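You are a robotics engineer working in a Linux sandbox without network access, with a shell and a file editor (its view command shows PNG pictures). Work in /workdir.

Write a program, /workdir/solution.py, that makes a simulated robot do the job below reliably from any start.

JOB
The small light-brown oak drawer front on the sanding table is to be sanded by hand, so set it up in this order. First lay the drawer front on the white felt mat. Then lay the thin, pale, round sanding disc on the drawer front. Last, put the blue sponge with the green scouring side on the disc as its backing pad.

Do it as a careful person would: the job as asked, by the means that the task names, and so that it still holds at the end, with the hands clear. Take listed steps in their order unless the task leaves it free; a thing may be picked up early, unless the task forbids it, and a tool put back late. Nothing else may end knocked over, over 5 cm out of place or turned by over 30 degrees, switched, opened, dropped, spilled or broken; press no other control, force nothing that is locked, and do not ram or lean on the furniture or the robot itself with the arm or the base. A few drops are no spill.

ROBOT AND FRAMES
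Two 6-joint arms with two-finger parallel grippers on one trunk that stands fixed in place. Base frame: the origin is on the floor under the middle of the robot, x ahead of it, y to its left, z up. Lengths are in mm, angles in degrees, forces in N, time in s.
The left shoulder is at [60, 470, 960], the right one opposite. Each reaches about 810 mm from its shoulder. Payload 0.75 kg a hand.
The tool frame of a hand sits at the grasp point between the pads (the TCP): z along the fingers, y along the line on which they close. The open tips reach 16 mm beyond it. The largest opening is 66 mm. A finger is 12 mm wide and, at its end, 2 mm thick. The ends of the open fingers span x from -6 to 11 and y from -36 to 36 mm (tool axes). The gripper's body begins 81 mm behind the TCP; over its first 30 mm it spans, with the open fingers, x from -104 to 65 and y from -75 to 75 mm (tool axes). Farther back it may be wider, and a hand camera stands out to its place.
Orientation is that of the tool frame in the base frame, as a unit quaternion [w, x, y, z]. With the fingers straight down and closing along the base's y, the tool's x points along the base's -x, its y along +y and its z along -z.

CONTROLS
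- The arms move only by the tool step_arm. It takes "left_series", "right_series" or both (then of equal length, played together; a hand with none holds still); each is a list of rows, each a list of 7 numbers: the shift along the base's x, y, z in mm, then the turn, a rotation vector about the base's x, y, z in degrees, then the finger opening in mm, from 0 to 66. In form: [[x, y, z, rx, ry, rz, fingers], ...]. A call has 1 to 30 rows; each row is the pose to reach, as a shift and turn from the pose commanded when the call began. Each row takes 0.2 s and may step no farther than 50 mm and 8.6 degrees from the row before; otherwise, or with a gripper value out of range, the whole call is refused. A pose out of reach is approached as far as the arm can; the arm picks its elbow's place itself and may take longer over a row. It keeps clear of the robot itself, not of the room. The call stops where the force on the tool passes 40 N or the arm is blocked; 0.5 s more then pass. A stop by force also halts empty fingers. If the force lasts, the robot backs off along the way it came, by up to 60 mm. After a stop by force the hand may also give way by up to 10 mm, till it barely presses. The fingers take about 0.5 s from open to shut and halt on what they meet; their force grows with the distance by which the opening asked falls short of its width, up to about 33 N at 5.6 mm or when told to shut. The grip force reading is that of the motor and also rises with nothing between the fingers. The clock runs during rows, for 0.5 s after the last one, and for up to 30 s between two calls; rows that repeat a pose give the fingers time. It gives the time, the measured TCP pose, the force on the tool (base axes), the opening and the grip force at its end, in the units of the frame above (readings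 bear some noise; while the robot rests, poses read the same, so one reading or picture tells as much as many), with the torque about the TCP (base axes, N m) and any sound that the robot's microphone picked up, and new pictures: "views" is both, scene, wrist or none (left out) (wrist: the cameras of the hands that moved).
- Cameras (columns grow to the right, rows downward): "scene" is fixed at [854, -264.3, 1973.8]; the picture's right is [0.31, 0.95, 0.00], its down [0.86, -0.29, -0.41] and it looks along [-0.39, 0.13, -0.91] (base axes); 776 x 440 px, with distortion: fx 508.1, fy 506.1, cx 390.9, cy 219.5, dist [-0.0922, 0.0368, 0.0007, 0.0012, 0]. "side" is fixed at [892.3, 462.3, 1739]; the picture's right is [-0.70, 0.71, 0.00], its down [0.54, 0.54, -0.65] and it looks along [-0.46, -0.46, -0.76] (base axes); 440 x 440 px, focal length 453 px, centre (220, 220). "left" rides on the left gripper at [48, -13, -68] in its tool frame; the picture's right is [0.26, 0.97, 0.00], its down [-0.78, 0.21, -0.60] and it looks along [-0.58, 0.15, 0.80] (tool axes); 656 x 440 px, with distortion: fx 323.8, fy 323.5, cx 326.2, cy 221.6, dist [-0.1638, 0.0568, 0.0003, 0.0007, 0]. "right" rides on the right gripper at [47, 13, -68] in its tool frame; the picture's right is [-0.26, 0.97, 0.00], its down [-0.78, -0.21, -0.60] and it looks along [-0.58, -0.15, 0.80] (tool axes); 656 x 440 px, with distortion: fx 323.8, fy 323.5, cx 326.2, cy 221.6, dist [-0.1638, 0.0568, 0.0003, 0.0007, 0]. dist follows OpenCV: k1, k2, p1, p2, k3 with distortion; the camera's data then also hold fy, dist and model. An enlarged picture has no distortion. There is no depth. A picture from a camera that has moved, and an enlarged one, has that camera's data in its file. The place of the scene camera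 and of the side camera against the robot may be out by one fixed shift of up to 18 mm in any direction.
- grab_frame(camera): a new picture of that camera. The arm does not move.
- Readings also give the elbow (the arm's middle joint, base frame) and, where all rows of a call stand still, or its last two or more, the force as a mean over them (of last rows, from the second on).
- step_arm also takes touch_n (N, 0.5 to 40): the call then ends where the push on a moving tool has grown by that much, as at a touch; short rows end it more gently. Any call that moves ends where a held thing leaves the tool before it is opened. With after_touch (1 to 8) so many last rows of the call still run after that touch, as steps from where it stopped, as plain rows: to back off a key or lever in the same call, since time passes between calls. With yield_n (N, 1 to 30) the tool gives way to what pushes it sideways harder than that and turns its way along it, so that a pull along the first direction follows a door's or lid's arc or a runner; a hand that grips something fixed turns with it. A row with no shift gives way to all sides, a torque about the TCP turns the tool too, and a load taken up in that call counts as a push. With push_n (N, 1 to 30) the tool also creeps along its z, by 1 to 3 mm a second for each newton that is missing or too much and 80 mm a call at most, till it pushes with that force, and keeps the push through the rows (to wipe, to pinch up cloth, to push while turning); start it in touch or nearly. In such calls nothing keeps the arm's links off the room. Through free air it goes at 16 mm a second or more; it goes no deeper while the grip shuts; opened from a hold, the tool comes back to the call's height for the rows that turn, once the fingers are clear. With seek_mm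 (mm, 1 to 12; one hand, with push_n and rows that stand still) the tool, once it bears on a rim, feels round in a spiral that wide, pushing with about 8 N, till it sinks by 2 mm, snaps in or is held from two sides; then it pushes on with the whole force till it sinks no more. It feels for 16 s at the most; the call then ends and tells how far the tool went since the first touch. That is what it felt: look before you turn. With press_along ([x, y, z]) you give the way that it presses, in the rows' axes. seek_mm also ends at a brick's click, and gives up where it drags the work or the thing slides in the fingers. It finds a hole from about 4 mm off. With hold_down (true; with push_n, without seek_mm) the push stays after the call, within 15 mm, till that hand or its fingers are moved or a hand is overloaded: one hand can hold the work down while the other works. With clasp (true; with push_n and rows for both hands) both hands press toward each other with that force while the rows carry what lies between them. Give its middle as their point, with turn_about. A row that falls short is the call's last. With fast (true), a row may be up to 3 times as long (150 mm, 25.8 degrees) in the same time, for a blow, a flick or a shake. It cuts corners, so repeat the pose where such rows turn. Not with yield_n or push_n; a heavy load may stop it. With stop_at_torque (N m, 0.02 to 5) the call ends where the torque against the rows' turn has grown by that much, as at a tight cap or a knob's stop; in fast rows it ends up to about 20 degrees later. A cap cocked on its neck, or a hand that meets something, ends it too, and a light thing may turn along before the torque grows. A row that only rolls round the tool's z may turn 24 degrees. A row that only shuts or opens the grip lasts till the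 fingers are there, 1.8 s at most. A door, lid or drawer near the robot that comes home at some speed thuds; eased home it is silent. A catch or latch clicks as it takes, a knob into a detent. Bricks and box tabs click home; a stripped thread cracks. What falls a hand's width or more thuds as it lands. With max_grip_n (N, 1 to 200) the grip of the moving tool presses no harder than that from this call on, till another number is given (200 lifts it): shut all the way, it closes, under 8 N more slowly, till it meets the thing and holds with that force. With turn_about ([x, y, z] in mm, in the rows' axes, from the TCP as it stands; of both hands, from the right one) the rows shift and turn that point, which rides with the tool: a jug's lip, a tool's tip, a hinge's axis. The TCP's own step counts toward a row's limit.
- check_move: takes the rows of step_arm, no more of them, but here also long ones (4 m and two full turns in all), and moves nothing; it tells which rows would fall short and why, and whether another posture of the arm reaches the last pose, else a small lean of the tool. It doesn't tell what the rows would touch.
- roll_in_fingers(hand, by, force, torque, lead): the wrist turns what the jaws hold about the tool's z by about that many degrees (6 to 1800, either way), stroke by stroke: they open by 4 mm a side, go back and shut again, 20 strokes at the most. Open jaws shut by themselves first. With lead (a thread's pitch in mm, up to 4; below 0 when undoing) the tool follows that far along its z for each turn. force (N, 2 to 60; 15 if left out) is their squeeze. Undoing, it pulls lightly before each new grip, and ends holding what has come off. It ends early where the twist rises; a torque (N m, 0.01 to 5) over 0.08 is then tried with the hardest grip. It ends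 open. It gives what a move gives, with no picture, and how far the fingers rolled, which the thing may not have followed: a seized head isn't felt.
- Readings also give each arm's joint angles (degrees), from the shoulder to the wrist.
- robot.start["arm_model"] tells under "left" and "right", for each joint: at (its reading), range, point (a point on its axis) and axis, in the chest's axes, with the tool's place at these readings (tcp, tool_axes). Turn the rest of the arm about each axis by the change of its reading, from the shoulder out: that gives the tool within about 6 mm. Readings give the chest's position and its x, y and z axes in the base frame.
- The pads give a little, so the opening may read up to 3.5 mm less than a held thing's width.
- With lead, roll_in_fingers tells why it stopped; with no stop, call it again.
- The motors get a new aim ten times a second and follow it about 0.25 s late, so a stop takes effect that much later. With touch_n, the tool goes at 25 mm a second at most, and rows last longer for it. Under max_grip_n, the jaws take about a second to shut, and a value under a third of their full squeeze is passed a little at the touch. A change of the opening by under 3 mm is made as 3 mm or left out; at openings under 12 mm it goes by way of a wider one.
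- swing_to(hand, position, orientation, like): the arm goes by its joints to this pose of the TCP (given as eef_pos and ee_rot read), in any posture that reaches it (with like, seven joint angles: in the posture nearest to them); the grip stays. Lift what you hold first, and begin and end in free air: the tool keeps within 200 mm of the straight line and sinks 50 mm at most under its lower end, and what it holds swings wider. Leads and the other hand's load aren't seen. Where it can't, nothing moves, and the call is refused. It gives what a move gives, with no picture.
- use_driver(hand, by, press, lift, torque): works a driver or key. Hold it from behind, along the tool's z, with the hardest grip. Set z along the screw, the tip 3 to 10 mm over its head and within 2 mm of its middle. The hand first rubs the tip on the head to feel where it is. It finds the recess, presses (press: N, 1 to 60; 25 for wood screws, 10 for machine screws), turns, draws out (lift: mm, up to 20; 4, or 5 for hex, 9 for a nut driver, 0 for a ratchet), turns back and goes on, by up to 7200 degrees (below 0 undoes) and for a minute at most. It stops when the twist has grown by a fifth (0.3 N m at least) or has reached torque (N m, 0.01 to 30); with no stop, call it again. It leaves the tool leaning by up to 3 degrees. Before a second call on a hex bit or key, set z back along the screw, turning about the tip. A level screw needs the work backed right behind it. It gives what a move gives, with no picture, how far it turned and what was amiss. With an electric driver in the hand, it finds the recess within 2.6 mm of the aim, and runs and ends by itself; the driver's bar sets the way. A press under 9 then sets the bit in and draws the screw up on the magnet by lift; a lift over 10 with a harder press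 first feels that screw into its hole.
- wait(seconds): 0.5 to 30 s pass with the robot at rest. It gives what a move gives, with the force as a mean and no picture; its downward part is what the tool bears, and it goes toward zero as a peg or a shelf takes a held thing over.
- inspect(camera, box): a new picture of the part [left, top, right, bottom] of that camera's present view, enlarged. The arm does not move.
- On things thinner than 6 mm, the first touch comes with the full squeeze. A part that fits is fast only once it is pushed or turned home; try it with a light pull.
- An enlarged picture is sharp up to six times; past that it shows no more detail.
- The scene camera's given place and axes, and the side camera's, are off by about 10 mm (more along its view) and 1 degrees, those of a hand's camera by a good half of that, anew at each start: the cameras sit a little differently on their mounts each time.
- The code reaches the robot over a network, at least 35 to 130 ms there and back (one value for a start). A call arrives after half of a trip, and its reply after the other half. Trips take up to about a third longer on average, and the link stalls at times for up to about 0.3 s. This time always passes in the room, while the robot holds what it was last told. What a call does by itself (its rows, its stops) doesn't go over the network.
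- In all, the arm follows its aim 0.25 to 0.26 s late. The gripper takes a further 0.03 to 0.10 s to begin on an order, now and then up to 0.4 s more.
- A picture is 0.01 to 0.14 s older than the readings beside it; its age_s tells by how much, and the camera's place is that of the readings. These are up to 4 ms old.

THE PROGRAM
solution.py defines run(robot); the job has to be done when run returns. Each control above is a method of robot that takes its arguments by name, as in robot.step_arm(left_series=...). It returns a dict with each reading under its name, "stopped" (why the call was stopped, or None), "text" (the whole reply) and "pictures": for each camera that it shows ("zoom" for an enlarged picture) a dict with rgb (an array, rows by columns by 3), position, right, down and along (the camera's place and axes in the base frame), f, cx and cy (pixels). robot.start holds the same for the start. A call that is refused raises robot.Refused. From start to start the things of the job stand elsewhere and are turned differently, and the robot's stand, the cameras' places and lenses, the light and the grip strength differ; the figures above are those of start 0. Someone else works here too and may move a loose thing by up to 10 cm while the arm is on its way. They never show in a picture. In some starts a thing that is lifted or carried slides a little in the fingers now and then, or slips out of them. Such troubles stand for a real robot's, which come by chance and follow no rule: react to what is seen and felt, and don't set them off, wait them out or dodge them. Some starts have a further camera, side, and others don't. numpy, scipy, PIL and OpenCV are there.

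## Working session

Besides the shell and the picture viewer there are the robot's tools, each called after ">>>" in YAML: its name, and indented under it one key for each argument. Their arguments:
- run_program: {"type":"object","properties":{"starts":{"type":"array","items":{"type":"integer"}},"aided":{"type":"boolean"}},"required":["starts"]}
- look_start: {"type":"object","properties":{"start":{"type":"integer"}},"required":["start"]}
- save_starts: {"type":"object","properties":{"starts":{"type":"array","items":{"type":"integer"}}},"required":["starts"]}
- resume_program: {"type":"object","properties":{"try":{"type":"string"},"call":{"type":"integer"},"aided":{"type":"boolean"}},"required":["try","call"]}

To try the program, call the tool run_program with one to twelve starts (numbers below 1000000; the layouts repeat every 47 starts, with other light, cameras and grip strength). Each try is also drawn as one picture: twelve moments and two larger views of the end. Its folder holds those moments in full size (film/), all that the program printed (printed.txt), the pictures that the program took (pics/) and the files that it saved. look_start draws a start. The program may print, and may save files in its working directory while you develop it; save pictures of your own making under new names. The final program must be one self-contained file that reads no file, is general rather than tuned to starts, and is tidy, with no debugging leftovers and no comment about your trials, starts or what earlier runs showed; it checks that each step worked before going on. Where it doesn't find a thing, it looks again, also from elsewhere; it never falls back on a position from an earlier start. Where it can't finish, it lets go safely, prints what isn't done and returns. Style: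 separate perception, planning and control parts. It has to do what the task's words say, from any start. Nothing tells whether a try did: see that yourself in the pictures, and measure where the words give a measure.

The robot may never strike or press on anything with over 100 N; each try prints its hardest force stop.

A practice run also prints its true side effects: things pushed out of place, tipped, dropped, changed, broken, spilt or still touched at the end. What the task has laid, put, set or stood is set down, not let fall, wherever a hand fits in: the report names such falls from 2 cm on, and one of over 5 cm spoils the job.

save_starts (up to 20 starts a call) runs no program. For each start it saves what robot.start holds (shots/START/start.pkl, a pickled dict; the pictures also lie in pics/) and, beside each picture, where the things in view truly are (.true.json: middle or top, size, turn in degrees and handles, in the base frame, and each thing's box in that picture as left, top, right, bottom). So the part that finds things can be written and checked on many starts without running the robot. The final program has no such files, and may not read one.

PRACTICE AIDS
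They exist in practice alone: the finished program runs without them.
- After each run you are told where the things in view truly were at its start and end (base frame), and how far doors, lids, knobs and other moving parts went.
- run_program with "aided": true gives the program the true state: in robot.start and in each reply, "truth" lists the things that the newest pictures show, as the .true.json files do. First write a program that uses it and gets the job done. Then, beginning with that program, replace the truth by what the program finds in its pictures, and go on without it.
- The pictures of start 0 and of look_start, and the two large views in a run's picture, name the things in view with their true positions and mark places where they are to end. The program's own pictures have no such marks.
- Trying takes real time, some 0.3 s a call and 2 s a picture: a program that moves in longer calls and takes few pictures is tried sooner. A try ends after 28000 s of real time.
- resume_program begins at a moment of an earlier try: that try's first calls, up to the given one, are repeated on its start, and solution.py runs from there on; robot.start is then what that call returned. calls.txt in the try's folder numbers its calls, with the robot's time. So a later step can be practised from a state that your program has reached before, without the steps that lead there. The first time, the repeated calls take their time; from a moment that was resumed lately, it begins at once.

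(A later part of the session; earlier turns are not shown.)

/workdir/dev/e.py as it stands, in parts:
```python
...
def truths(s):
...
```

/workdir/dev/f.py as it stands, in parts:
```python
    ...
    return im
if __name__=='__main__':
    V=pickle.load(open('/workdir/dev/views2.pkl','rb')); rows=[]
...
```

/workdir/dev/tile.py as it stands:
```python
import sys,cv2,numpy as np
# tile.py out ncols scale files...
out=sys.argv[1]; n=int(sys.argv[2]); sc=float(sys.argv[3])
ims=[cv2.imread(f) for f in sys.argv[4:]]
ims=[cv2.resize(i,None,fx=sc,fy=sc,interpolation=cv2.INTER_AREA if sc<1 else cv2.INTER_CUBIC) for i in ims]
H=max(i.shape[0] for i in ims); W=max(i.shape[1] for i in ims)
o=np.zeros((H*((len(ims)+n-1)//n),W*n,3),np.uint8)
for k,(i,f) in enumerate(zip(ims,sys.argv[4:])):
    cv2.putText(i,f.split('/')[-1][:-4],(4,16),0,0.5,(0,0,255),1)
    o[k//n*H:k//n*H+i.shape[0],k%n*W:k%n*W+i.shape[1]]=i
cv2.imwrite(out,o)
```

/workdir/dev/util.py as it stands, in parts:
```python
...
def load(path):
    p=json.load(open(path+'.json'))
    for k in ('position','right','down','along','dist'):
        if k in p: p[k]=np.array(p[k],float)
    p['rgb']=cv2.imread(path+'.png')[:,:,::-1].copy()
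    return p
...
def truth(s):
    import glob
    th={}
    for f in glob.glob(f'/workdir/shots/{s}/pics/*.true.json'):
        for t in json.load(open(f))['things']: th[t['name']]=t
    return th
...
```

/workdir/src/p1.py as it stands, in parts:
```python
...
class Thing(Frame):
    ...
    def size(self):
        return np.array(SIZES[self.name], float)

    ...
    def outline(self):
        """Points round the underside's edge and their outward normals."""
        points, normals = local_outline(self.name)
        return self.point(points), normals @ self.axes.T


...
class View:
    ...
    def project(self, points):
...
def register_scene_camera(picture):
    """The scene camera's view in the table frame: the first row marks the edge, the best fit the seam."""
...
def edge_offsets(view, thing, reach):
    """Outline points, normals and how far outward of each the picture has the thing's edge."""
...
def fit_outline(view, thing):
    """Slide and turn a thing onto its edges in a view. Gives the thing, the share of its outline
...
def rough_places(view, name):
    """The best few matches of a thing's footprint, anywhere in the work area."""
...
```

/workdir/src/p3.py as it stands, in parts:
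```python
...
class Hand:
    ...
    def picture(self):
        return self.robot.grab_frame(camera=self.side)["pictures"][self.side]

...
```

```bash
cd /workdir; cat src/p2.py
```

```text
# ======================================================================================
# Planning
# ======================================================================================

SHOULDERS = {"left": np.array([60.0, 470.0, 960.0]), "right": np.array([60.0, -470.0, 960.0])}
UPPER_ARM, FOREARM, ELBOW_OFFSET = 305.9, 300.0, 11.31
TIP = np.array([5.0, 0.0, 15.5])                        # between the fingertips, from the TCP
WRIST = np.array([0.0, 0.0, -200.0]) - TIP              # the wrist, from the fingertips
TOOL_ON_WRIST = np.array([[0.0, 0.0, 1.0], [0.0, 1.0, 0.0], [-1.0, 0.0, 0.0]])
JOINT_RANGE = np.array([(-120, 120), (-60, 64), (36, 164), (-165, 165), (-100, 120), (-165, 165)])

BACK_OF_TABLE, BACK_HEIGHT = 245, 21        # other work lies beyond this line
TRAVEL_HEIGHT = 140
FRONT_BITE, DISC_BITE = 45, 22              # how far the fingers reach over each
CARRY_GAP = 12


class Setback(Exception):
    """A step didn't go as planned; the hand backs off and the table is looked at anew."""


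def leaning(heading, lean):
    """Tool axes: fingers down, leaning toward the heading, closing across it."""
    return yawed(heading) @ turn([0, -lean, 0]) @ np.diag([-1.0, 1.0, -1.0])


def sideways(side, heading, dip=0.0):
    """Tool axes: fingers toward the heading, one above the other, the camera on the upper side."""
    return leaning(heading, 90 - dip) @ yawed(90 if side == "left" else -90)


@dataclass
class Arm:
    """An arm's kinematics, and how far the hand truly is from where its motors say."""
    side: str
    shift: np.ndarray       # true place in the table frame less the place as read
    twist: np.ndarray       # true tool axes within the axes as read

    @property
    def signs(self):
        mirror = 1 if self.side == "right" else -1
        return np.array([mirror, 1, 1, mirror, 1, mirror])

    @property
    def shoulder(self):
        return SHOULDERS[self.side] + self.shift

    def as_read(self, frame):
        return Frame(frame.place - self.shift, frame.axes @ self.twist.T)

    def as_true(self, frame):
        return Frame(frame.place + self.shift, frame.axes @ self.twist)

    def postures(self, read):
        """Joint angles for a frame as read, with the wrist upright and flipped; at most stretched."""
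        wrist = read.point(WRIST) - SHOULDERS[self.side]
        span = np.clip(norm(wrist), 20, UPPER_ARM + FOREARM - 1)
        rise = np.degrees(np.arctan2(wrist[2], norm(wrist[:2])))
        upper, fore = (np.degrees(np.arccos((a * a + span * span - b * b) / (2 * a * span)))
                       for a, b in ((UPPER_ARM, FOREARM), (FOREARM, UPPER_ARM)))
        forearm = yawed(bearing(wrist)) @ turn([0, fore - rise, 0])
        roll, bend, spin = Rotation.from_matrix(forearm.T @ read.axes @ TOOL_ON_WRIST.T).as_euler("XYX", degrees=True)
        arm = [bearing(wrist), 90 - ELBOW_OFFSET - rise - upper, ELBOW_OFFSET + upper + fore]
        return wrapped(np.array([arm + [roll, bend, spin], arm + [roll + 180, -bend, spin + 180]])) * self.signs

    def posture_near(self, read, joints):
        changes = wrapped(self.postures(read) - joints)
        return joints + changes[np.argmin(abs(changes).sum(axis=1))]

    def frame_at(self, joints):
        waist, shoulder, elbow, *wrist = joints * self.signs
        upper = yawed(waist) @ turn([0, shoulder + ELBOW_OFFSET - 90, 0])
        forearm = yawed(waist) @ turn([0, shoulder + elbow - 90, 0])
        axes = forearm @ Rotation.from_euler("XYX", wrist, degrees=True).as_matrix() @ TOOL_ON_WRIST
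        return Frame(SHOULDERS[self.side] + UPPER_ARM * upper[:, 0] + FOREARM * forearm[:, 0] - axes @ WRIST, axes)

    def strain(self, frames, flipped=False):
        """How awkward the worst of some frames is for the arm; infinite if one is out of reach."""
        joints = np.array([self.postures(self.as_read(frame))[int(flipped)] for frame in frames])
        if np.any((joints < JOINT_RANGE[:, 0]) | (joints > JOINT_RANGE[:, 1])):
            return np.inf
        elbow, bend = joints[:, 2], abs(joints[:, 4])
        return (np.maximum([(62 - elbow) / 12, (elbow - 148) / 8, (25 - bend) / 12], 0) ** 2).sum(axis=0).max()


def ground_height(points, things):
    """Height of what lies under points: the table with its ledge and apron, or a thing."""
    x = points[..., 0]
    height = np.select([x > BACK_OF_TABLE, x > -4, x > -24, x > -140], [BACK_HEIGHT, 0, -26, -98], -87.0)
    for thing in things:
        height = np.where(thing.gap(points) < 4, np.maximum(height, thing.top), height)
    return height


def clearance(frames, opening, things):
    """Least height over the ground of the hand's parts, other than the fingers' ends."""
    fingers = [(x, opening / 2 + y, z) for x, y, z in
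               ((-30, 12, -55), (11, 25, -55), (-10, 25, -55), (-43, 26, -88), (13, 26, -88))]
    rail = list(product((-43, -15, 10), (0, 25, 50, 77), (-91, -118)))
    others = [(53, 22, -74), (53, 22, -95), (-120, 27, -115), (-120, 27, -160), (30, 35, -215), (-40, 35, -215)]
    parts = np.array(fingers + rail + others)
    points = np.array([frame.point(np.vstack([parts, parts * [1, -1, 1]])) for frame in frames])
    return (points[..., 2] - ground_height(points, things)).min()


def slides_freely(stages, others):
    """Whether a thing keeps off the others through the stages, or at least comes no nearer."""
    return all(stage.gap_to(other) > min(8, stages[0].gap_to(other) - 1) for other in others for stage in stages)


def others_than(world, *names):
    return [thing for thing in world.values() if thing.name not in names]


def best_of(options, purpose):
    """The plan with the least cost among (cost, plan) pairs."""
    cost, plan = min(options, key=lambda option: option[0], default=(np.inf, None))
    if not np.isfinite(cost):
        raise Setback(f"no way to {purpose}")
    return plan


def front_goal(world):
    """On the mat's middle, lengthwise, as far as the table's edge and its back allow."""
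    mat = world["mat"]
    return Thing(np.array([np.clip(mat.place[0], 45, BACK_OF_TABLE - 150), mat.place[1], mat.top]), np.eye(3), "front")


def facing_inward(front):
    return replace(front, axes=yawed(wrapped(front.yaw, 180)))


def front_grip(front):
    """The right hand's frame with a finger on each face of the front's near end."""
    front = facing_inward(front)
    place = front.point([FRONT_BITE - front.size[0] / 2, 0, (front.size[2] - RIM_HEIGHT) / 2])
    return Frame(place, sideways("right", front.yaw))


def disc_grip(disc):
    """The left hand's frame with a finger on each face of the disc's near edge."""
    return Frame(disc.place + [DISC_BITE - disc.size[0] / 2, 0, disc.size[2] / 2], sideways("left", 0))


def stand_off(grip, bite):
    """Where a sideways hand stands before it goes in, and after it has come out."""
    return grip.shifted(-(bite + 18) * grip.axes[:, 2] * [1, 1, 0])


def can_take_by_faces(arm, grip, bite, others):
    frames = [grip, stand_off(grip, bite)]
    return grip.place[0] < -11 and np.isfinite(arm.strain(frames, flipped=True)) and clearance(frames, 40, others) > 0


def plan_front_drag(arm, world):
    """A pinch on a long rim, and the stages in which it drags the front till one end overhangs."""
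    front, others = world["front"], others_than(world, "front")
    beside_mat = np.array([68, world["mat"].outline()[0][:, 1].min() - front.size[1] / 2 - 35, front.place[2]])
    shares = np.linspace(0, 1, 13)
    options = []
    for yaw in (wrapped(front.yaw), wrapped(front.yaw + 180)):
        ways = ([Thing(front.place + s * (beside_mat - front.place) - [0, bulge * np.sin(np.pi * s), 0],
                       yawed(yaw * (1 - s)), "front") for s in shares] for bulge in range(0, 121, 15))
        stages = next((way for way in ways if slides_freely(way, others)), None)
        if stages is None:
            continue
        for rim, along, lean in product((-1, 1), (0, -35, 35, -70, -105), (0, 12, 24, 36)):
            place = [along, rim * (front.size[1] - RIM_WIDTH) / 2, front.size[2] - RIM_HEIGHT + lift_of_tips(lean)]
            pinch = Frame(stages[0].point(place), leaning(yaw, lean))
            frames = [pinch.carried(stages[0], stage) for stage in stages[::3]]
            overhang = max(0, 10 - min(frame.place[0] for frame in frames))
            cost = arm.strain(frames) + abs(yaw) / 30 + abs(along) / 50 + lean / 20 + overhang / 10
            options.append((cost, (pinch, stages)))
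    return best_of(options, "drag the drawer front")


def plan_front_carry(arm, world):
    """Where the front is laid: on the mat, turned no more than the arm needs."""
    goals = [(yaw, replace(front_goal(world), axes=yawed(yaw))) for yaw in range(0, 41, 5)]
    return best_of([(arm.strain([front_grip(goal)], flipped=True) + yaw / 8, goal) for yaw, goal in goals],
                   "lay the drawer front on the mat")


def lift_of_tips(lean):
    """Height of the middle of the fingers' ends when their lower corner touches."""
    return 5 * np.sin(np.radians(lean))


def rake_frames(thing, goal, lean, opening, height):
    """The hand's frames behind a thing and at the end of a pull that brings it to a goal."""
    back = (thing.place - goal) / norm(thing.place - goal)
    outline = (thing.outline()[0] - thing.place) @ yawed(bearing(back))
    overhang = (thing.top - height) * np.tan(np.radians(lean + 10)) + 4
    touching = outline[abs(outline[:, 1]) > opening / 2 - 3, 0].max() + overhang
    landing = outline[:, 0].max() + overhang + 7
    axes = leaning(bearing(back), lean)
    return [Frame(place, axes).at_height(height + lift_of_tips(lean))
            for place in (thing.place + landing * back, goal + touching * back)]


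def plan_rake(arm, world, name, goals, opening, height):
    """The easiest pull of a thing to one of some (cost, place) goals, by two fingers behind it."""
    thing, others = world[name], others_than(world, name)
    options = []
    for cost, goal in goals:
        if slides_freely([thing] + thing.way_to(replace(thing, place=goal), 25), others):
            for lean in range(15, 46, 5):
                frames = rake_frames(thing, goal, lean, opening, height)
                tips = frames[0].point([[0, side * (opening / 2 + 6), 0] for side in (-1, 1)])
                blocked = ground_height(tips, others).max() > height
                if clearance(frames[0].way_to(frames[1], 30) + frames, opening, others) > 4:
                    options.append((cost + arm.strain(frames) + lean / 25 + 6 * blocked, frames))
    return best_of(options, f"pull the {name} nearer")


def plan_disc_rake(arm, world, opening):
    """A pull that leaves the disc partly over the table's edge, where the hand can take it."""
    disc, goals = world["disc"], []
    for aside in range(-120, 121, 15):
        goal = replace(disc, place=np.array([21, disc.place[1] + aside, 0]))
        grip = disc_grip(goal)
        if can_take_by_faces(arm, grip, DISC_BITE, others_than(world, "disc")):
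            goals.append((arm.strain([stand_off(grip, DISC_BITE)], flipped=True) + abs(aside) / 60, goal.place))
    return plan_rake(arm, world, "disc", goals, opening, 0)


def plan_sponge_rake(arm, world, opening):
    """A pull that brings the sponge well within reach."""
    sponge = world["sponge"]
    homeward = bearing(arm.shoulder - sponge.place)
    goals = [(abs(aside) / 30 + (120 - length) / 20, sponge.place + length * yawed(homeward + aside)[:, 0])
             for aside, length in product((0, -15, 15, -30, 30), (120, 90, 60))]
    return plan_rake(arm, world, "sponge", [goal for goal in goals if goal[1][0] > 60], opening, sponge.top - 8)


def holding(offset, place, axes):
    """The hand's frame that brings a point, given by its offset in the hand, to a place."""
    return Frame(place - axes @ offset, axes)


def plan_disc_carry(arm, world, grip):
    """The hand's way with the disc: low, and dipping only over the front, till its far edge hovers there."""
    disc, front = world["disc"], facing_inward(world["front"])
    offset, others = grip.local(disc.place), others_than(world, "disc")

    def hovering(place, heading, dip):
        height = front.top + CARRY_GAP + disc.size[0] / 2 * np.sin(np.radians(dip))
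        return holding(offset, np.r_[place[:2], height], sideways("left", heading, dip))

    lifted = hovering(disc.place + [12, 0, 0], 0, 0)
    options = []
    for back, heading, dip, early in product((0, 20, 40, 60), range(-70, -29, 10), (24, 32, 40), (6, 15)):
        goal = front.point([-back, 0, 0])
        frames = [lifted, hovering(goal + [-12, 55, 0], heading / 2, early), hovering(goal, heading, dip)]
        if clearance(lifted.way_to(frames[1], 30) + frames[1].way_to(frames[2], 15), 2, others) > 5 and \
                clearance([disc_release(frames[2], front)], 16, others) > 1:
            cost = arm.strain(frames, flipped=True) + back / 8 + dip / 6 + early / 9 + abs(heading + 55) / 30
            options.append((cost, (frames, goal)))
    return best_of(options, "lay the disc on the drawer front")


def disc_release(frame, front):
    """Where the opened hand has lowered the disc's near edge, and begins to draw out from under it."""
    ahead = yawed(bearing(frame.axes[:, 2]))[:, 0]
    return frame.shifted(-14 * ahead).at_height(front.top + 13)


def sponge_grip(sponge, lean, back):
    """The hand's frame with a finger on each long side of the sponge."""
    place = sponge.point([14 * np.tan(np.radians(lean)) - back, 0, 6 + lift_of_tips(lean)])
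    return Frame(place, leaning(sponge.yaw, lean))


def sponge_plans(arm, world):
    """(cost, (half turn, lean, back, goal)) for the grips that serve both to take the sponge and to set it."""
    disc, others = world["disc"], others_than(world, "sponge")
    outward = bearing(disc.place - arm.shoulder)
    for half_turn, lean, back, aside, short in product((0, 180), range(15, 51, 5), (0, 12, 24), (0, -15, 15), (0, 12)):
        sponge = replace(world["sponge"], axes=world["sponge"].axes @ yawed(half_turn))
        goal = Thing(disc.place + disc.size[2] * UP - short * yawed(outward)[:, 0], yawed(outward + aside), "sponge")
        frames = [sponge_grip(thing, lean, back) for thing in (sponge, goal)]
        frames += [frame.shifted(45 * UP) for frame in frames]
        strain = arm.strain(frames)
        if np.isfinite(strain) and clearance(frames, 66, others) > 6:
            turned = abs(wrapped(sponge.yaw - bearing(sponge.place - arm.shoulder)))
            cost = strain + lean / 15 + back / 16 + abs(aside) / 30 + short / 3 + (turned / 90) ** 2
            yield cost, (half_turn, lean, back, goal)
```

```bash
cd /workdir; cat src/p3.py
```

```text
# ======================================================================================
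# Control
# ======================================================================================

WIDE_OPEN = 66
JOINT_SLACK = np.array([0.28, 0.95, 0.6, 0.33, 0.33, 0.28])     # degrees that friction holds a joint back


class Hand:
    """One arm: moves it against its joints' friction, and keeps track of it with its camera."""

    def __init__(self, robot, side, shift):
        self.robot, self.side = robot, side
        self.arm = Arm(side, shift, np.eye(3))
        self.note(robot.start)
        self.command, self.asked_opening = self.read, WIDE_OPEN
        self.sag = np.zeros(6)
        view = View.of(robot.start["pictures"][side])
        tool = self.read.shifted(-self.read.axes @ TIP)
        self.mount = Frame(tool.local(view.position), tool.axes.T @ view.axes)
        self.calibrated = False

    @property
    def frame(self):
        return self.arm.as_true(self.read)

    def note(self, reply):
        w, *xyz = reply[self.side + "_ee_rot"]
        axes = Rotation.from_quat([*xyz, w]).as_matrix()
        self.read = Frame(reply[self.side + "_eef_pos"] + axes @ TIP, axes)
        self.joints = self.arm.posture_near(self.read, np.delete(reply[self.side + "_joint angles"], 2))
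        self.opening = reply[self.side + "_opening"]

    def learn_sag(self, directions):
        """A joint that has just moved trails its command by its sag and its slack."""
        lead = self.arm.posture_near(self.command, self.joints) - self.joints
        held = np.clip(self.sag, lead - JOINT_SLACK, lead + JOINT_SLACK)
        self.sag = np.where(directions != 0, lead - directions * JOINT_SLACK, held)

    def send(self, commands, **options):
        """Play frames (as read) as rows, with more rows where a step would be too long."""
        frames = [self.command]
        for command in commands:
            frames += frames[-1].way_to(command, 44, 8)
        for first in range(1, len(frames), 30):
            batch, base = frames[first:first + 30], self.command
            rows = [[*(frame.point(-TIP) - base.point(-TIP)), *turn_of(frame.axes @ base.axes.T), self.asked_opening]
                    for frame in batch]
            reply = self.robot.step_arm(**{self.side + "_series": np.array(rows).tolist()}, **options)
            self.note(reply)
            self.command = self.read if reply["stopped"] else batch[-1]
            if reply["stopped"]:
                raise Setback(f"{self.side} hand {reply['stopped']}")

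    def follow(self, frames, step=20, start=None):
        """Go through frames. With start, the hand is taken to bear on something while aimed there."""
        way = [start or self.frame]
        for frame in frames:
            way += way[-1].way_to(frame, step)
        before = self.joints
        joints = self.arm.posture_near(self.arm.as_read(way[0]), before)
        anchor, pushes, commands = joints, np.zeros(6), []
        for frame in way[1:]:
            joints = self.arm.posture_near(self.arm.as_read(frame), joints)
            pushes = np.clip((joints - anchor) / 0.1, -1, 1)
            anchor = joints - 0.1 * pushes
            commands.append(self.arm.frame_at(joints + self.sag + pushes * JOINT_SLACK))
        self.send(commands)
        if start is None:
            self.learn_sag(np.where((abs(pushes) == 1) & (abs(self.joints - before) > 0.4), pushes, 0))

    def reach(self, frame, tolerance=2.0, step=20):
        """Go to a frame in free air, and make up for what is missing."""
        for _ in range(7):
            self.follow([frame], step)
            missed = norm(self.frame.place - frame.place)
            if missed < tolerance and norm(turn_of(self.frame.axes @ frame.axes.T)) < tolerance:
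                return
        if missed > tolerance + 5:
            raise Setback(f"{self.side} hand stays {missed:.0f} mm from its aim")

    def set_fingers(self, opening, force=200):
        self.asked_opening = opening
        self.send([self.command] * 3, max_grip_n=force)

    def rise(self):
        if self.frame.place[2] < TRAVEL_HEIGHT - 15:
            self.follow([self.frame.at_height(TRAVEL_HEIGHT)], 30)

    def travel(self, frame, flipped=False):
        """Swing, well above the table, to over a frame."""
        self.rise()
        target = self.arm.as_read(frame.at_height(max(frame.place[2], TRAVEL_HEIGHT)))
        before, joints = self.joints, self.arm.postures(target)[int(flipped)]
        *xyz, w = Rotation.from_matrix(target.axes).as_quat().tolist()
        self.note(self.robot.swing_to(hand=self.side, position=target.point(-TIP).tolist(), orientation=[w, *xyz],
                                      like=np.insert(joints, 2, 0).tolist()))
        self.command = target
        self.learn_sag(np.sign(joints - before) * (abs(joints - before) > 2))

    def park(self):
        self.travel(Frame(self.arm.shoulder + [220, 0, 150], leaning(0, 0)))

    def picture(self):
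        return self.robot.grab_frame(camera=self.side)["pictures"][self.side]

    def look(self, landmarks, picture=None):
        """Find the hand's true frame with its camera. Gives the view and whether landmarks confirm it."""
        camera = self.frame.shifted(-self.frame.axes @ TIP)
        prior = View(picture or self.picture(), camera.axes @ self.mount.axes, camera.point(self.mount.place))
        found = register_hand_camera(prior, landmarks)
        if found is None:
            return None, False
        view, confirmed = found
        axes = view.axes @ self.mount.axes.T
        self.arm.twist = self.read.axes.T @ axes
        self.arm.shift = view.position + axes @ (TIP - self.mount.place) - self.read.place
        return view, confirmed

    def calibrate(self, world, near):
        """Once: find the camera on the hand, then the hand over the table."""
        for aside in (0, -70, 70):
            if self.calibrated:
                return
            self.travel(Frame(np.array([40, near.place[1] + aside, TRAVEL_HEIGHT]), leaning(0, 5)))
            self.set_fingers(WIDE_OPEN)
            picture = self.picture()
            view = locate_camera_on_hand(View(picture, self.mount.axes, self.mount.place), self.opening)
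            if view is not None:
                self.mount = Frame(view.position, view.axes)
                self.calibrated = self.look(world.values(), picture)[1]
        if not self.calibrated:
            raise Setback(f"the {self.side} hand's camera can't find its bearings")

    def sight(self, world, name):
        """A thing's place as the hand's camera has it now; a setback if it isn't where it was."""
        view, _ = self.look(world.values())
        if view is None:
            raise Setback(f"the {self.side} hand's camera doesn't see the table")
        thing, _, firmness = fit_outline(view, world[name])
        if firmness < 3:
            raise Setback(f"the {name} isn't where it was")
        return thing


class Overhead:
    """The scene camera."""

    def __init__(self, robot):
        self.robot = robot
        self.view = None
        self.nominal = View.of(robot.start["pictures"]["scene"])

    def refresh(self):
        picture = self.robot.grab_frame(camera="scene")["pictures"]["scene"]
        self.view = replace(self.view, picture=picture) if self.view else register_scene_camera(picture)
        return self.view

    def enlarge(self, thing):
        limits = np.array(self.view.picture["rgb"].shape[1::-1])
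        points, normals = thing.outline()
        pixels = self.view.project(np.vstack([points + 30 * normals + height * UP for height in (0, thing.size[2])]))
        corners = np.clip([pixels.min(axis=0), pixels.max(axis=0)], [[0, 0], [20, 20]], [limits - 20, limits])
        zoom = View.of(self.robot.inspect(camera="scene", box=corners.astype(int).ravel().tolist())["pictures"]["zoom"])
        return replace(self.view, picture=zoom.picture, axes=self.view.axes @ self.nominal.axes.T @ zoom.axes)

    def held(self, expected):
        """Where a thing in a hand truly is, given where it should be; None if it can't be made out."""
        thing, share, firmness = fit_outline(self.enlarge(expected), expected)
        return thing if share > 0.35 and firmness > 3 else None


# ======================================================================================
# The job
# ======================================================================================

class Job:
    def __init__(self, robot):
        self.robot = robot
        self.overhead = Overhead(robot)
        view = self.overhead.refresh()
        shift = view.position - self.overhead.nominal.position if view else -ROUGH_ORIGIN
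        self.left, self.right = Hand(robot, "left", shift), Hand(robot, "right", shift)
        self.world = {}

    # ---- seeing ----

    def find_in(self, view, found, enlarge=None):
        """Add to the things found so far those that a view shows."""
        for name in SIZES:
            if name not in found:
                thing = find_thing(view, name, found.values(), enlarge)
                if thing is not None:
                    found[name] = thing

    def survey(self):
        found = {}
        view = self.overhead.refresh()
        if view is not None:
            self.find_in(view, found, self.overhead.enlarge)
        if "mat" not in found and "mat" in self.world and "front" in found and found["front"].gap_to(self.world["mat"]) < 0:
            found = {"mat": self.world["mat"]}
            self.find_in(view, found, self.overhead.enlarge)
        return found

    def look_over_table(self):
        found = self.survey()
        if len(found) < len(SIZES):
            self.left.park()
            self.right.park()
            found = self.survey()
        self.world.update(found)
        if len(found) < len(SIZES):
            raise Setback("can't find the " + " and the ".join(name for name in SIZES if name not in found))

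    def next_step(self):
        """The first of the job's steps that isn't done, or None."""
        front, disc, sponge = (self.world[name] for name in ("front", "disc", "sponge"))
        if norm((front.place - front_goal(self.world).place)[:2]) > 22:
            return self.lay_front
        if np.any(abs(front.local(disc.place)[:2]) > [80, 20]):
            return self.lay_disc
        if norm((sponge.place - disc.place)[:2]) > 25:
            return self.put_sponge
        return None

    # ---- moves that the steps share ----

    def close_in(self, hand, name, aim, heights, flipped=False):
        """Come down over the frame that aim gives for a thing, sighting the thing at each height."""
        hand.travel(aim(self.world[name]), flipped)
        hand.look(self.world.values())
        for height in heights:
            hand.reach(aim(self.world[name]).at_height(height), 3)
            self.world[name] = hand.sight(self.world, name)
        return aim(self.world[name])

    def take_by_faces(self, hand, name, grip_of, bite, opening):
        hand.set_fingers(opening)
        base = self.world[name].top
        outside = self.close_in(hand, name, lambda thing: stand_off(grip_of(thing), bite), (base + 80, base + 55), True)
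        hand.reach(outside, 2)
        grip = grip_of(self.world[name])
        hand.reach(grip, 1.5, 12)
        hand.set_fingers(0)
        return grip

    def rake(self, name, frames, opening, press):
        hand, seen = self.left, self.world[name]
        hand.set_fingers(opening)
        start = self.close_in(hand, name, lambda thing: frames[0].shifted(thing.place - seen.place),
                              (seen.top + 70, seen.top + 30))
        hand.reach(start.shifted(10 * UP), 1.5)
        aims = [frame.shifted(-press * UP) for frame in (start, frames[1])]
        hand.follow(aims[:1], 5, start=hand.frame)
        hand.follow(aims[1:], 10, start=aims[0])
        hand.follow([frames[1].shifted(6 * frames[1].axes[:, 2] * [1, 1, 0] + 25 * UP)], 10)

    # ---- the steps ----

    def lay_front(self):
        hand = self.right
        hand.calibrate(self.world, self.world["front"])
        front = facing_inward(self.world["front"])
        if abs(front.yaw) < 20 and can_take_by_faces(hand.arm, front_grip(front), FRONT_BITE, []):
            self.carry_front()
        else:
            self.drag_front()

    def drag_front(self):
        hand, seen = self.right, self.world["front"]
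        pinch, stages = plan_front_drag(hand.arm, self.world)
        hand.set_fingers(42)
        pinch = self.close_in(hand, "front", lambda thing: pinch.carried(seen, thing), (seen.top + 90, seen.top + 50))
        front = stages[0].carried(seen, self.world["front"])
        hand.reach(pinch.shifted(12 * UP), 1.5)
        hand.follow([pinch.shifted(-2 * UP)], 5, start=hand.frame)
        hand.set_fingers(0)
        try:
            if abs(hand.opening - RIM_WIDTH) > 5:
                raise Setback("the fingers missed the drawer front's rim")
            frames = [pinch.carried(front, stage).shifted(2 * UP) for stage in stages]
            hand.follow(frames[1:], 10, start=pinch)
        finally:
            hand.set_fingers(42)
            hand.follow([hand.frame.shifted(40 * UP)], 12)

    def carry_front(self):
        hand = self.right
        goal = plan_front_carry(hand.arm, self.world)
        try:
            grip = self.take_by_faces(hand, "front", front_grip, FRONT_BITE, 48)
            if not 11 < hand.opening < 24:
                raise Setback("the fingers missed the drawer front")
            front = facing_inward(self.world["front"])
            above = goal.shifted((CARRY_GAP + 2) * UP)
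            hand.reach(grip.carried(front, front.at_height(above.place[2])), 3, 6)
            for frame in hand.frame.way_to(grip.carried(front, above), 70):
                hand.follow([frame], 18)
            seen = self.overhead.held(front.carried(grip, hand.frame))
            if seen is None:
                raise Setback("the drawer front isn't in the hand as it was")
            target = hand.frame.shifted((goal.place - seen.place) * [1, 1, 0])
            hand.reach(target, 2)
            hand.follow([target.shifted((goal.place[2] - seen.place[2] - 3) * UP)], 4, start=hand.frame)
        finally:
            hand.set_fingers(48)
            hand.follow([stand_off(hand.frame, FRONT_BITE + 8)], 12)

    def lay_disc(self):
        hand, disc = self.left, self.world["disc"]
        hand.calibrate(self.world, disc)
        if can_take_by_faces(hand.arm, disc_grip(disc), DISC_BITE, others_than(self.world, "disc")):
            self.carry_disc()
        else:
            self.rake("disc", plan_disc_rake(hand.arm, self.world, 40), 40, 7)

    def carry_disc(self):
        hand = self.left
        try:
            grip = self.take_by_faces(hand, "disc", disc_grip, DISC_BITE, 30)
            if not 0.4 < hand.opening < 5:
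                raise Setback("the fingers missed the disc")
            disc, front = self.world["disc"], self.world["front"]
            frames, goal = plan_disc_carry(hand.arm, self.world, grip)
            hand.reach(frames[0], 3, 10)
            hand.follow(frames[1:], 20)
            hand.look(others_than(self.world, "disc"))
            hand.reach(frames[2], 2)
            seen = self.overhead.held(disc.carried(grip, hand.frame))
            if seen is None:
                raise Setback("the disc isn't in the hand as it was")
            ahead = yawed(bearing(hand.frame.axes[:, 2]))[:, 0]
            target = frames[2].shifted((goal - seen.place + hand.frame.place - frames[2].place + 5 * ahead) * [1, 1, 0])
            hand.reach(target, 1.5)
            touching = target.shifted(-CARRY_GAP * UP)
            hand.follow([touching], 4, start=hand.frame)
            hand.set_fingers(16)
            lowered = disc_release(touching, front)
            hand.follow([lowered, lowered.shifted(-32 * ahead)], 5)
        finally:
            hand.set_fingers(30)
            hand.follow([stand_off(hand.frame, DISC_BITE)], 12)

    def put_sponge(self):
        hand = self.left
        hand.calibrate(self.world, self.world["sponge"])
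        plans = list(sponge_plans(hand.arm, self.world))
        if not plans:
            return self.rake("sponge", plan_sponge_rake(hand.arm, self.world, 44), 44, 0)
        half_turn, lean, back, goal = best_of(plans, "take the sponge")
        sponge = self.world["sponge"] = replace(self.world["sponge"], axes=self.world["sponge"].axes @ yawed(half_turn))
        hand.set_fingers(WIDE_OPEN)
        grip = self.close_in(hand, "sponge", lambda thing: sponge_grip(thing, lean, back), (sponge.top + 60, sponge.top + 22))
        sponge = self.world["sponge"]
        for height in (sponge.top + 8, sponge.top - 6, grip.place[2]):
            hand.reach(grip.at_height(height), 1.2, 7)
        hand.set_fingers(0, 8)
        try:
            if hand.opening < 10:
                raise Setback("the fingers missed the sponge")
            above = goal.shifted(CARRY_GAP * UP)
            lifted = sponge.at_height(max(above.place[2], sponge.place[2] + 6))
            hand.reach(grip.carried(sponge, lifted), 3, 12)
            for frame in hand.frame.way_to(grip.carried(sponge, above), 90, 30):
                hand.follow([frame], 22)
            hand.look(others_than(self.world, "sponge"))
            seen = self.overhead.held(sponge.carried(grip, hand.frame)) or sponge.carried(grip, hand.frame)
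            target = grip.carried(sponge, above)
            target = target.shifted((goal.place - seen.carried(hand.frame, target).place) * [1, 1, 0])
            hand.reach(target, 1.5)
            hand.follow([target.shifted(-(CARRY_GAP + 2) * UP)], 4, start=hand.frame)
        finally:
            hand.set_fingers(WIDE_OPEN)
            hand.follow([hand.frame.shifted(45 * UP)], 9)

    # ---- the whole ----

    def work(self):
        for _ in range(24):
            try:
                self.look_over_table()
                step = self.next_step()
                if step is None:
                    return True
                (self.left if step == self.lay_front else self.right).park()
                step()
            except (Setback, self.robot.Refused) as setback:
                print("Setback:", setback)
            for hand in (self.left, self.right):
                hand.park()
        return False


def run(robot):
    print("Done." if Job(robot).work() else "Not done.")
```

```bash
cd /workdir; cat dev/harness.py; cat solution.py; cat dev/e.py dev/plan.py; cat src/build.sh
```

```text
import sys; sys.path[:0]=['/workdir/src','/workdir/dev']
import work, numpy as np, pickle, traceback, functools
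from work import *
np.set_printoptions(precision=1,suppress=True,linewidth=200)
def dbg(*a): print(*a,file=open('dbg.txt','a'))
class Rob:
    def __init__(s,r): s.r=r; s.start=r.start; s.Refused=r.Refused; s.truth={}; s.n=0; s.t=0; s.org=None; s.see(r.start); s.calls=[]
    def see(s,r):
        s.t=r.get('t',s.t)
        for t in r.get('truth') or []:
            for k,n in (('front','oak'),('mat','mat'),('disc','disc'),('sponge','sponge')):
                if n in t['name']: s.truth[k]=t
        if s.org is None and 'mat' in s.truth: m=s.truth['mat']['centre']; s.org=np.array([m[0]-61.5,m[1]+22,920.])
    def __getattr__(s,k):
        f=getattr(s.r,k)
        def g(**kw):
            s.n+=1; r=f(**kw); s.see(r); s.last=r; s.calls.append((s.n,k,kw,{a:b for a,b in r.items() if a!='pictures'})); return r
        return g
    def true(s,k):
        t=s.truth.get(k)
        if not t: return ''
        return f"true {np.array(t['centre'][:2])-s.org[:2]} z{np.array(t.get('foot_top_z') or [t.get('top_z')])-920} yaw {t.get('yaw')} tilt {t.get('tilt')}"
R=None; LOOKS=[]; MOVES=[]
def th(t): return 'None' if t is None else f'{t.name} {t.place} yaw {t.yaw:.1f}'
def wrap(cls,name,after,before=None):
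    f=getattr(cls,name)
    @functools.wraps(f)
    def g(*a,**k):
        n=R.n
        if before: before(*a,**k)
        r=f(*a,**k)
        if after: after(r,n,*a,**k)
        return r
    setattr(cls,name,g)
def st(h):
    F=R.last.get(h.side+'_ft_force')
    return f'#{R.n} t{R.t} {h.side[0]} tip {h.frame.place} op {h.opening} gf {R.last.get(h.side+"_grasp_force")} F {F} q {h.joints.round().astype(int)}'
depth=[0]
def hooks():
    def rb(*a,**k): depth[0]+=1
    f0=Hand.reach
    def reach(h,frame,*a,**k):
        n=R.n; depth[0]+=1
        try: f0(h,frame,*a,**k)
        finally: depth[0]-=1; dbg('  reach',R.n-n,'err',h.frame.place-frame.place,st(h))
    Hand.reach=reach
    def fa(r,n,h,frames,step=20,start=None):
        MOVES.append((h.side,R.n,depth[0],start is not None,h.frame.place-frames[-1].place,h.joints.copy(),h.arm.posture_near(h.command,h.joints)-h.joints))
        if not depth[0]: dbg('  follow','C' if start else ' ','err',h.frame.place-frames[-1].place,st(h))
    wrap(Hand,'follow',fa)
    wrap(Hand,'set_fingers',lambda r,n,h,*a,**k:dbg('  fingers',a,st(h)))
    wrap(Hand,'travel',lambda r,n,h,*a,**k:dbg('  travel',st(h),R.last.get('stopped') or ''))
    wrap(Hand,'look',lambda r,n,h,*a,**k:dbg(f'  look #{R.n}',r[0] is not None,r[1],'dp',h.arm.shift+(R.org if R.org is not None else 0),'dR',turn_of(h.arm.twist)))
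    f1=work.register_hand_camera
    def reg(prior,lm):
        lm=list(lm); LOOKS.append((R.n,prior,lm,dict(R.truth))); return f1(prior,lm)
    work.register_hand_camera=reg
    f2=work.fit_outline
    def fit(v,t):
        r=f2(v,t); fit.last=r; return r
    work.fit_outline=fit
    wrap(Hand,'sight',lambda r,n,h,w,k:dbg('  sight',th(r),f'{fit.last[1]:.2f} {fit.last[2]:.1f}',R.true(k)))
    wrap(Overhead,'held',lambda r,n,o,e:dbg(f'  held #{R.n}',th(r),'exp',e.place,f'{fit.last[1]:.2f} {fit.last[2]:.1f}',R.true(e.name)))
    def sv(r,n,*a):
        dbg(f'SURVEY #{n}-{R.n} t{R.t}')
        for k in SIZES: dbg('   ',th(r.get(k)),R.true(k))
    wrap(Job,'survey',sv)
    for k in ('drag_front','carry_front','rake','carry_disc','put_sponge','nudge_disc'):
        if hasattr(Job,k): wrap(Job,k,None,lambda *a,k=k,**kw:dbg('STEP',k,f'#{R.n} t{R.t}'))
    work.print=lambda *a:(dbg('PRINT',f'#{R.n}',*a),print(*[str(x)[:110] for x in a]))
def run(robot):
    global R
    R=Rob(robot); hooks()
    try: work.run(R)
    except Exception: dbg(traceback.format_exc()); raise
    finally: pickle.dump(dict(looks=LOOKS,moves=MOVES,calls=R.calls,org=R.org),open('log.pkl','wb'))
import sys; sys.path.insert(0,'/workdir/dev')
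from harness import run
import sys; sys.path[:0]=['/workdir/dev','/workdir/src']
from work import *; import util, pickle, time
np.set_printoptions(precision=1,suppress=True,linewidth=160)
def truths(s):
    t=util.truth(s); g=lambda k:[x for n,x in t.items() if k in n][0]
    m=g('mat')['centre']; org=np.array([m[0]-61.5,m[1]+22,920.]); o={}
    for k,n in (('mat','mat'),('front','oak'),('disc','disc'),('sponge','sponge')):
        x=g(n); yaw=x.get('yaw',0)
        if k=='mat': yaw+=90
        if k=='sponge':
            C=np.array(x['corners'])[:,:2]; e=[C[1]-C[0]+C[2]-C[3],C[2]-C[1]+C[3]-C[0]]; yaw=bearing(max(e,key=norm))
        o[k]=Thing(np.r_[np.array(x['centre'][:2])-org[:2],0],yawed(yaw),k)
    return org,o
from e import *
r=util.start(5)
for side in ('left','right'):
    A=Arm(side,np.zeros(3),np.eye(3)); w,*x=r[side+'_ee_rot']; ax=Rotation.from_quat([*x,w]).as_matrix(); f=Frame(r[side+'_eef_pos']+ax@TIP,ax)
    q=A.postures(f); print(q[0],r[side+'_joint angles'],A.frame_at(q[1]).place-f.place,abs(A.frame_at(q[1]).axes-ax).max()<1e-6,sideways(side,0).round().tolist())
def hl(f): z=f.axes[:,2]; return f'h{bearing(-f.axes[:,0] if abs(f.axes[2,1])<.1 else z):.0f} l{np.degrees(np.arccos(-z[2])):.0f}'
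for s in range(34):
    org,W=truths(s); L=Arm('left',-org,np.eye(3)); Rr=Arm('right',-org,np.eye(3)); o=[s]; t0=time.time()
    try:
        p,st=plan_front_drag(Rr,W); o+=['drag',hl(p),st[0].local(p.place)[:2].round(),f'{Rr.strain([p]):.1f}']; W['front']=st[-1]
        g=front_grip(W['front']); o+=[can_take_by_faces(Rr,g,45,[]),f'{Rr.strain([stand_off(g,45)],True):.1f}']
        W['front']=plan_front_carry(Rr,W); o+=[f"yaw{W['front'].yaw:.0f}"]
        fr=plan_disc_rake(L,W,40); b=yawed(bearing(fr[0].axes[:,2]))[:,0]; o+=['| rake',hl(fr[0]),f'{L.strain(fr):.1f}',f'x{fr[0].place[0]:.0f}']
        W['disc']=replace(W['disc'],place=(fr[1].place-65*b)*[1,1,0])
        fr,goal=plan_disc_carry(L,W,disc_grip(W['disc'])); o+=['| lay',hl(fr[1]),hl(fr[2]),f'{goal[0]:.0f} {L.strain(fr,True):.1f}']
        W['disc']=replace(W['disc'],place=np.r_[goal[:2],29])
        pl=list(sponge_plans(L,W))
        if not pl:
            fr=plan_sponge_rake(L,W,44); o+=['| RAKE',hl(fr[0]),f'{L.strain(fr):.1f}',f'x{fr[0].place[0]:.0f}']; W['sponge']=W['sponge'].shifted((fr[1].place-fr[0].place)*.92); pl=list(sponge_plans(L,W))
        c,(ht,lean,back,goal)=min(pl,key=lambda x:x[0]); sp=replace(W['sponge'],axes=W['sponge'].axes@yawed(ht))
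        o+=['| sp',f'{c:.1f} l{lean} b{back}',*[L.postures(L.as_read(sponge_grip(x,lean,back)))[0][[2,4]].round().astype(int) for x in (sp,goal)]]
    except (Setback,ValueError) as e: o.append(e)
    print(*o,f'{time.time()-t0:.1f}s')
cd /workdir/src; cat p1.py p2.py p3.py > work.py; python -m pyflakes work.py 2>/dev/null; python -c "import work"
```

```bash
cd /workdir; sh src/build.sh; echo ok
```

```text
ok
```

>>> run_program:
  starts: [0]
  aided: true

```text
start 0: the program ran to its end; ended at 126 s after 337 calls; force stops 0; side effects: none; picture: runs/012_start0/film.png
truly, at the start (base frame, mm): oak drawer front middle [552.0, -208.0, 930.0], turned 8.0 degrees; clean filter mat middle [510.0, 35.0, 924.0], turned -90.0 degrees; new P240 sanding disc middle [615.0, 207.0, 921.0], turned -77.0 degrees; sponge middle [554.0, 353.0, 936.0]; emergency stop middle [688.0, -791.0, 870.0], slid to 0.0 (shut 0.0, open 6.0); zone selector middle [670.0, -826.0, 859.0], turned to 0.0 degrees (shut 0.0, open 90.0); vacuum selector middle [628.0, -887.0, 855.0], turned to 0.0 degrees (shut 0.0, open 60.0); yellow reset button middle [651.0, -859.0, 853.0], slid to -0.0 (shut 0.0, open 4.0); red stop button middle [610.0, -918.0, 849.0], slid to -0.0 (shut 0.0, open 4.0); green start button middle [590.0, -949.0, 847.0], slid to -0.0 (shut 0.0, open 4.0)
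truly, at the end (base frame, mm): oak drawer front middle [552.0, -208.0, 930.0], turned 8.0 degrees; clean filter mat middle [510.0, 35.0, 924.0], turned -90.0 degrees; new P240 sanding disc middle [615.0, 207.0, 921.0], turned -77.0 degrees; sponge middle [554.0, 353.0, 936.0]
truly, parts that move: emergency stop slides from 0 (shut) to 6 (open) mm: 0 at the start, 0 to 0 on the way, 0 at the end; zone selector turns from 0 (shut) to 90 (open) degrees: 0 at the start, 0 to 0 on the way, 0 at the end; vacuum selector turns from 0 (shut) to 60 (open) degrees: 0 at the start, 0 to 0 on the way, 0 at the end; yellow reset button slides from 0 (shut) to 4 (open) mm: -0 at the start, -0 to -0 on the way, -0 at the end; red stop button slides from 0 (shut) to 4 (open) mm: -0 at the start, -0 to -0 on the way, -0 at the end; green start button slides from 0 (shut) to 4 (open) mm: -0 at the start, -0 to -0 on the way, -0 at the end
Setback: can't find the sponge
Setback: can't find the sponge
Setback: can't find the sponge
Setback: can't find the sponge
Setback: can't find the sponge
Setback: can't find the sponge
Setback: can't find the sponge
Setback: can't find the sponge
Setback: can't find the sponge
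Setback: can't find the sponge
Setback: can't find the sponge
Setback: can't find the sponge
Setback: can't find the sponge
Setback: can't find the sponge
Setback: can't find the sponge
Setback: can't find the sponge
Setback: can't find the sponge
Setback: can't find the sponge
Setback: can't find the sponge
Setback: can't find the sponge
Setback: can't find the sponge
Setback: can't find the sponge
Setback: can't find the sponge
Setback: can't find the sponge
Not done.
```

```bash
cd /workdir/runs/012_start0; head -30 dbg.txt; ls pics | head -20; head -20 calls.txt
```

```text
SURVEY #1-6 t0.0
    mat [ 60.9 -22.    0. ] yaw 0.0 true [ 61.5 -22. ] z[0. 8.] yaw -90.0 tilt 90
    front [ 103.7 -265.5    0. ] yaw 8.4 true [ 103.5 -265. ] z[ 0. 21.] yaw 8.0 tilt 0
    disc [166.5 150.8   0. ] yaw -90.0 true [166.5 150. ] z[0. 2.] yaw -77.0 tilt 0
    None true [105.5 296. ] z[32.] yaw None tilt None
  travel #7 t3.0 l tip [-177.8  415.5  183. ] op 65.9 gf 0.1 F [9.7, -0.8, 8.9] q [  0 -23 101   0 103   0] 
  travel #8 t4.5 r tip [-175.5 -524.8  182.7] op 65.9 gf 0.1 F [11.9, -0.9, 7.3] q [  0 -23 101   0 103   0] 
SURVEY #8-13 t4.5
    mat [ 60.9 -22.    0. ] yaw 0.0 true [ 61.5 -22. ] z[0. 8.] yaw -90.0 tilt 90
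    front [ 103.7 -265.5    0. ] yaw 8.4 true [ 103.5 -265. ] z[ 0. 21.] yaw 8.0 tilt 0
    disc [166.6 150.8   0. ] yaw -90.0 true [166.5 150. ] z[0. 2.] yaw -77.0 tilt 0
    None true [105.5 296. ] z[32.] yaw None tilt None
PRINT #13 Setback: can't find the sponge
  travel #14 t6.1 l tip [-178.6  415.8  182.6] op 65.9 gf 0.0 F [9.1, -1.5, 6.6] q [  0 -23 101   0 103   0] 
  travel #15 t6.9 r tip [-176.6 -524.1  182. ] op 65.9 gf 0.0 F [11.3, -1.9, 6.5] q [  0 -23 101   0 103   0] 
SURVEY #15-20 t6.9
    mat [ 60.9 -22.    0. ] yaw 0.0 true [ 61.5 -22. ] z[0. 8.] yaw -90.0 tilt 90
    front [ 103.7 -265.5    0. ] yaw 8.4 true [ 103.5 -265. ] z[ 0. 21.] yaw 8.0 tilt 0
    disc [166.6 150.8   0. ] yaw -90.0 true [166.5 150. ] z[0. 2.] yaw -77.0 tilt 0
    None true [105.5 296. ] z[32.] yaw None tilt None
  travel #21 t8.6 l tip [-178.8  415.9  182.4] op 65.9 gf 0.1 F [7.6, -1.0, 4.9] q [  0 -23 101   0 103   0] 
  travel #22 t9.3 r tip [-177.1 -524.1  181.9] op 65.9 gf 0.1 F [10.3, -0.8, 4.9] q [  0 -23 101   0 103   0] 
SURVEY #22-27 t9.3
    mat [ 60.9 -22.    0. ] yaw 0.0 true [ 61.5 -22. ] z[0. 8.] yaw -90.0 tilt 90
    front [ 103.7 -265.5    0. ] yaw 8.4 true [ 103.5 -265. ] z[ 0. 21.] yaw 8.0 tilt 0
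    disc [166.6 150.8   0. ] yaw -90.0 true [166.5 150. ] z[0. 2.] yaw -77.0 tilt 0
    None true [105.5 296. ] z[32.] yaw None tilt None
PRINT #27 Setback: can't find the sponge
  travel #28 t11.0 l tip [-179.   416.   182.4] op 65.9 gf 0.0 F [7.5, -1.4, 4.1] q [  0 -23 101   0 103   0] 
  travel #29 t11.8 r tip [-177.5 -524.   181.8] op 65.9 gf 0.1 F [8.7, -0.2, 2.7] q [  0 -23 101   0 103   0] 
000_left.json
000_left.png
000_right.json
000_right.png
000_scene.json
000_scene.png
000_side.json
000_side.png
001_scene.json
001_scene.png
002_scene.json
002_scene.png
003_zoom.json
003_zoom.png
004_zoom.json
004_zoom.png
005_zoom.json
005_zoom.png
006_zoom.json
006_zoom.png
1 0.1 s grab_frame
2 0.4 s grab_frame
3 0.7 s inspect
4 0.9 s inspect
5 1.1 s inspect
6 1.3 s inspect
7 3.0 s swing_to
8 4.5 s swing_to
9 4.6 s grab_frame
10 4.8 s inspect
11 5.0 s inspect
12 5.1 s inspect
13 5.3 s inspect
14 6.1 s swing_to
15 6.9 s swing_to
16 7.0 s grab_frame
17 7.2 s inspect
18 7.4 s inspect
19 7.6 s inspect
20 7.8 s inspect
```

```bash
cd /workdir/runs/012_start0; python ../../dev/tile.py /workdir/dev/t.png 3 0.6 pics/002_scene.png pics/003_zoom.png pics/004_zoom.png pics/005_zoom.png pics/006_zoom.png; cat pics/006_zoom.json
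```

```text
{"position": [854.0, -264.3, 1973.8], "right": [0.3145, 0.9493, 0.0], "down": [0.8642, -0.2863, -0.4138], "along": [-0.3928, 0.1301, -0.9104], "f": 3603.1, "cx": -1146.5, "cy": 272.7, "age_s": 0.108}
```

View /workdir/dev/t.png

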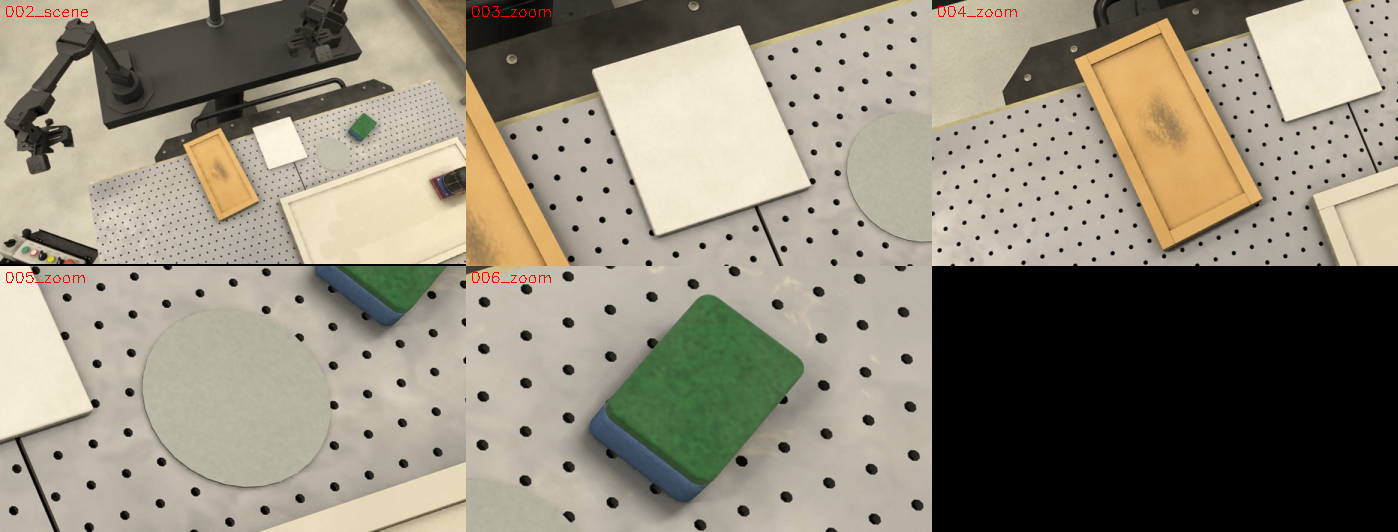

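```bash
cd /workdir/dev; cat > g.py <<'E'
from e import *
import json
def pic(run,name):
    d=json.load(open(f'/workdir/runs/{run}/pics/{name}.json')); d['rgb']=cv2.imread(f'/workdir/runs/{run}/pics/{name}.png')[...,::-1].copy(); return d
def overlay(v,t,out='/workdir/dev/t.png',reach=4,scale=1):
    im=cv2.resize(v.picture['rgb'][...,::-1].copy(),None,fx=scale,fy=scale)
    for h in (0,t.size[2]):
        for p in v.project(t.outline()[0]+h*t.axes[:,2]): cv2.circle(im,tuple(((p+.5)*scale-.5).round().astype(int)),1,(0,0,255),-1)
    P,N,o=edge_offsets(v,t,reach)
    for p in v.project(P+N*o[:,None]): cv2.circle(im,tuple(((p+.5)*scale-.5).round().astype(int)),1,(255,255,0),-1)
    if out: cv2.imwrite(out,im)
    return im
if __name__=='__main__':
    run='012_start0'; v=register_scene_camera(pic(run,'002_scene')); z=pic(run,'006_zoom'); vz=replace(v,picture=z)
    r=rough_places(v,'sponge')[0]; t,s,f=fit_outline(v,r); print(t.place,t.yaw,s,f)
    t,s,f=fit_outline(vz,t); print(t.place,t.yaw,s,f); print(truths(0)[1]['sponge'].yaw); overlay(vz,t)
    print(util.truth(0)['sponge'])
E
python g.py
```

```text
[105.9 298.4   0. ] -61.71368624576477 0.6923076923076923 16.0
[107.7 297.5   0. ] -61.84181379992275 0.5 10.000000000000007
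118.27912655619461
{'name': 'sponge', 'centre': [554.0, 353.0, 936.0], 'corners': [[602.0, 328.0, 923.0], [560.0, 407.0, 937.0], [506.0, 378.0, 923.0], [549.0, 299.0, 923.0]], 'top_z': 952.0, 'box': [376, 269, 437, 326]}
```

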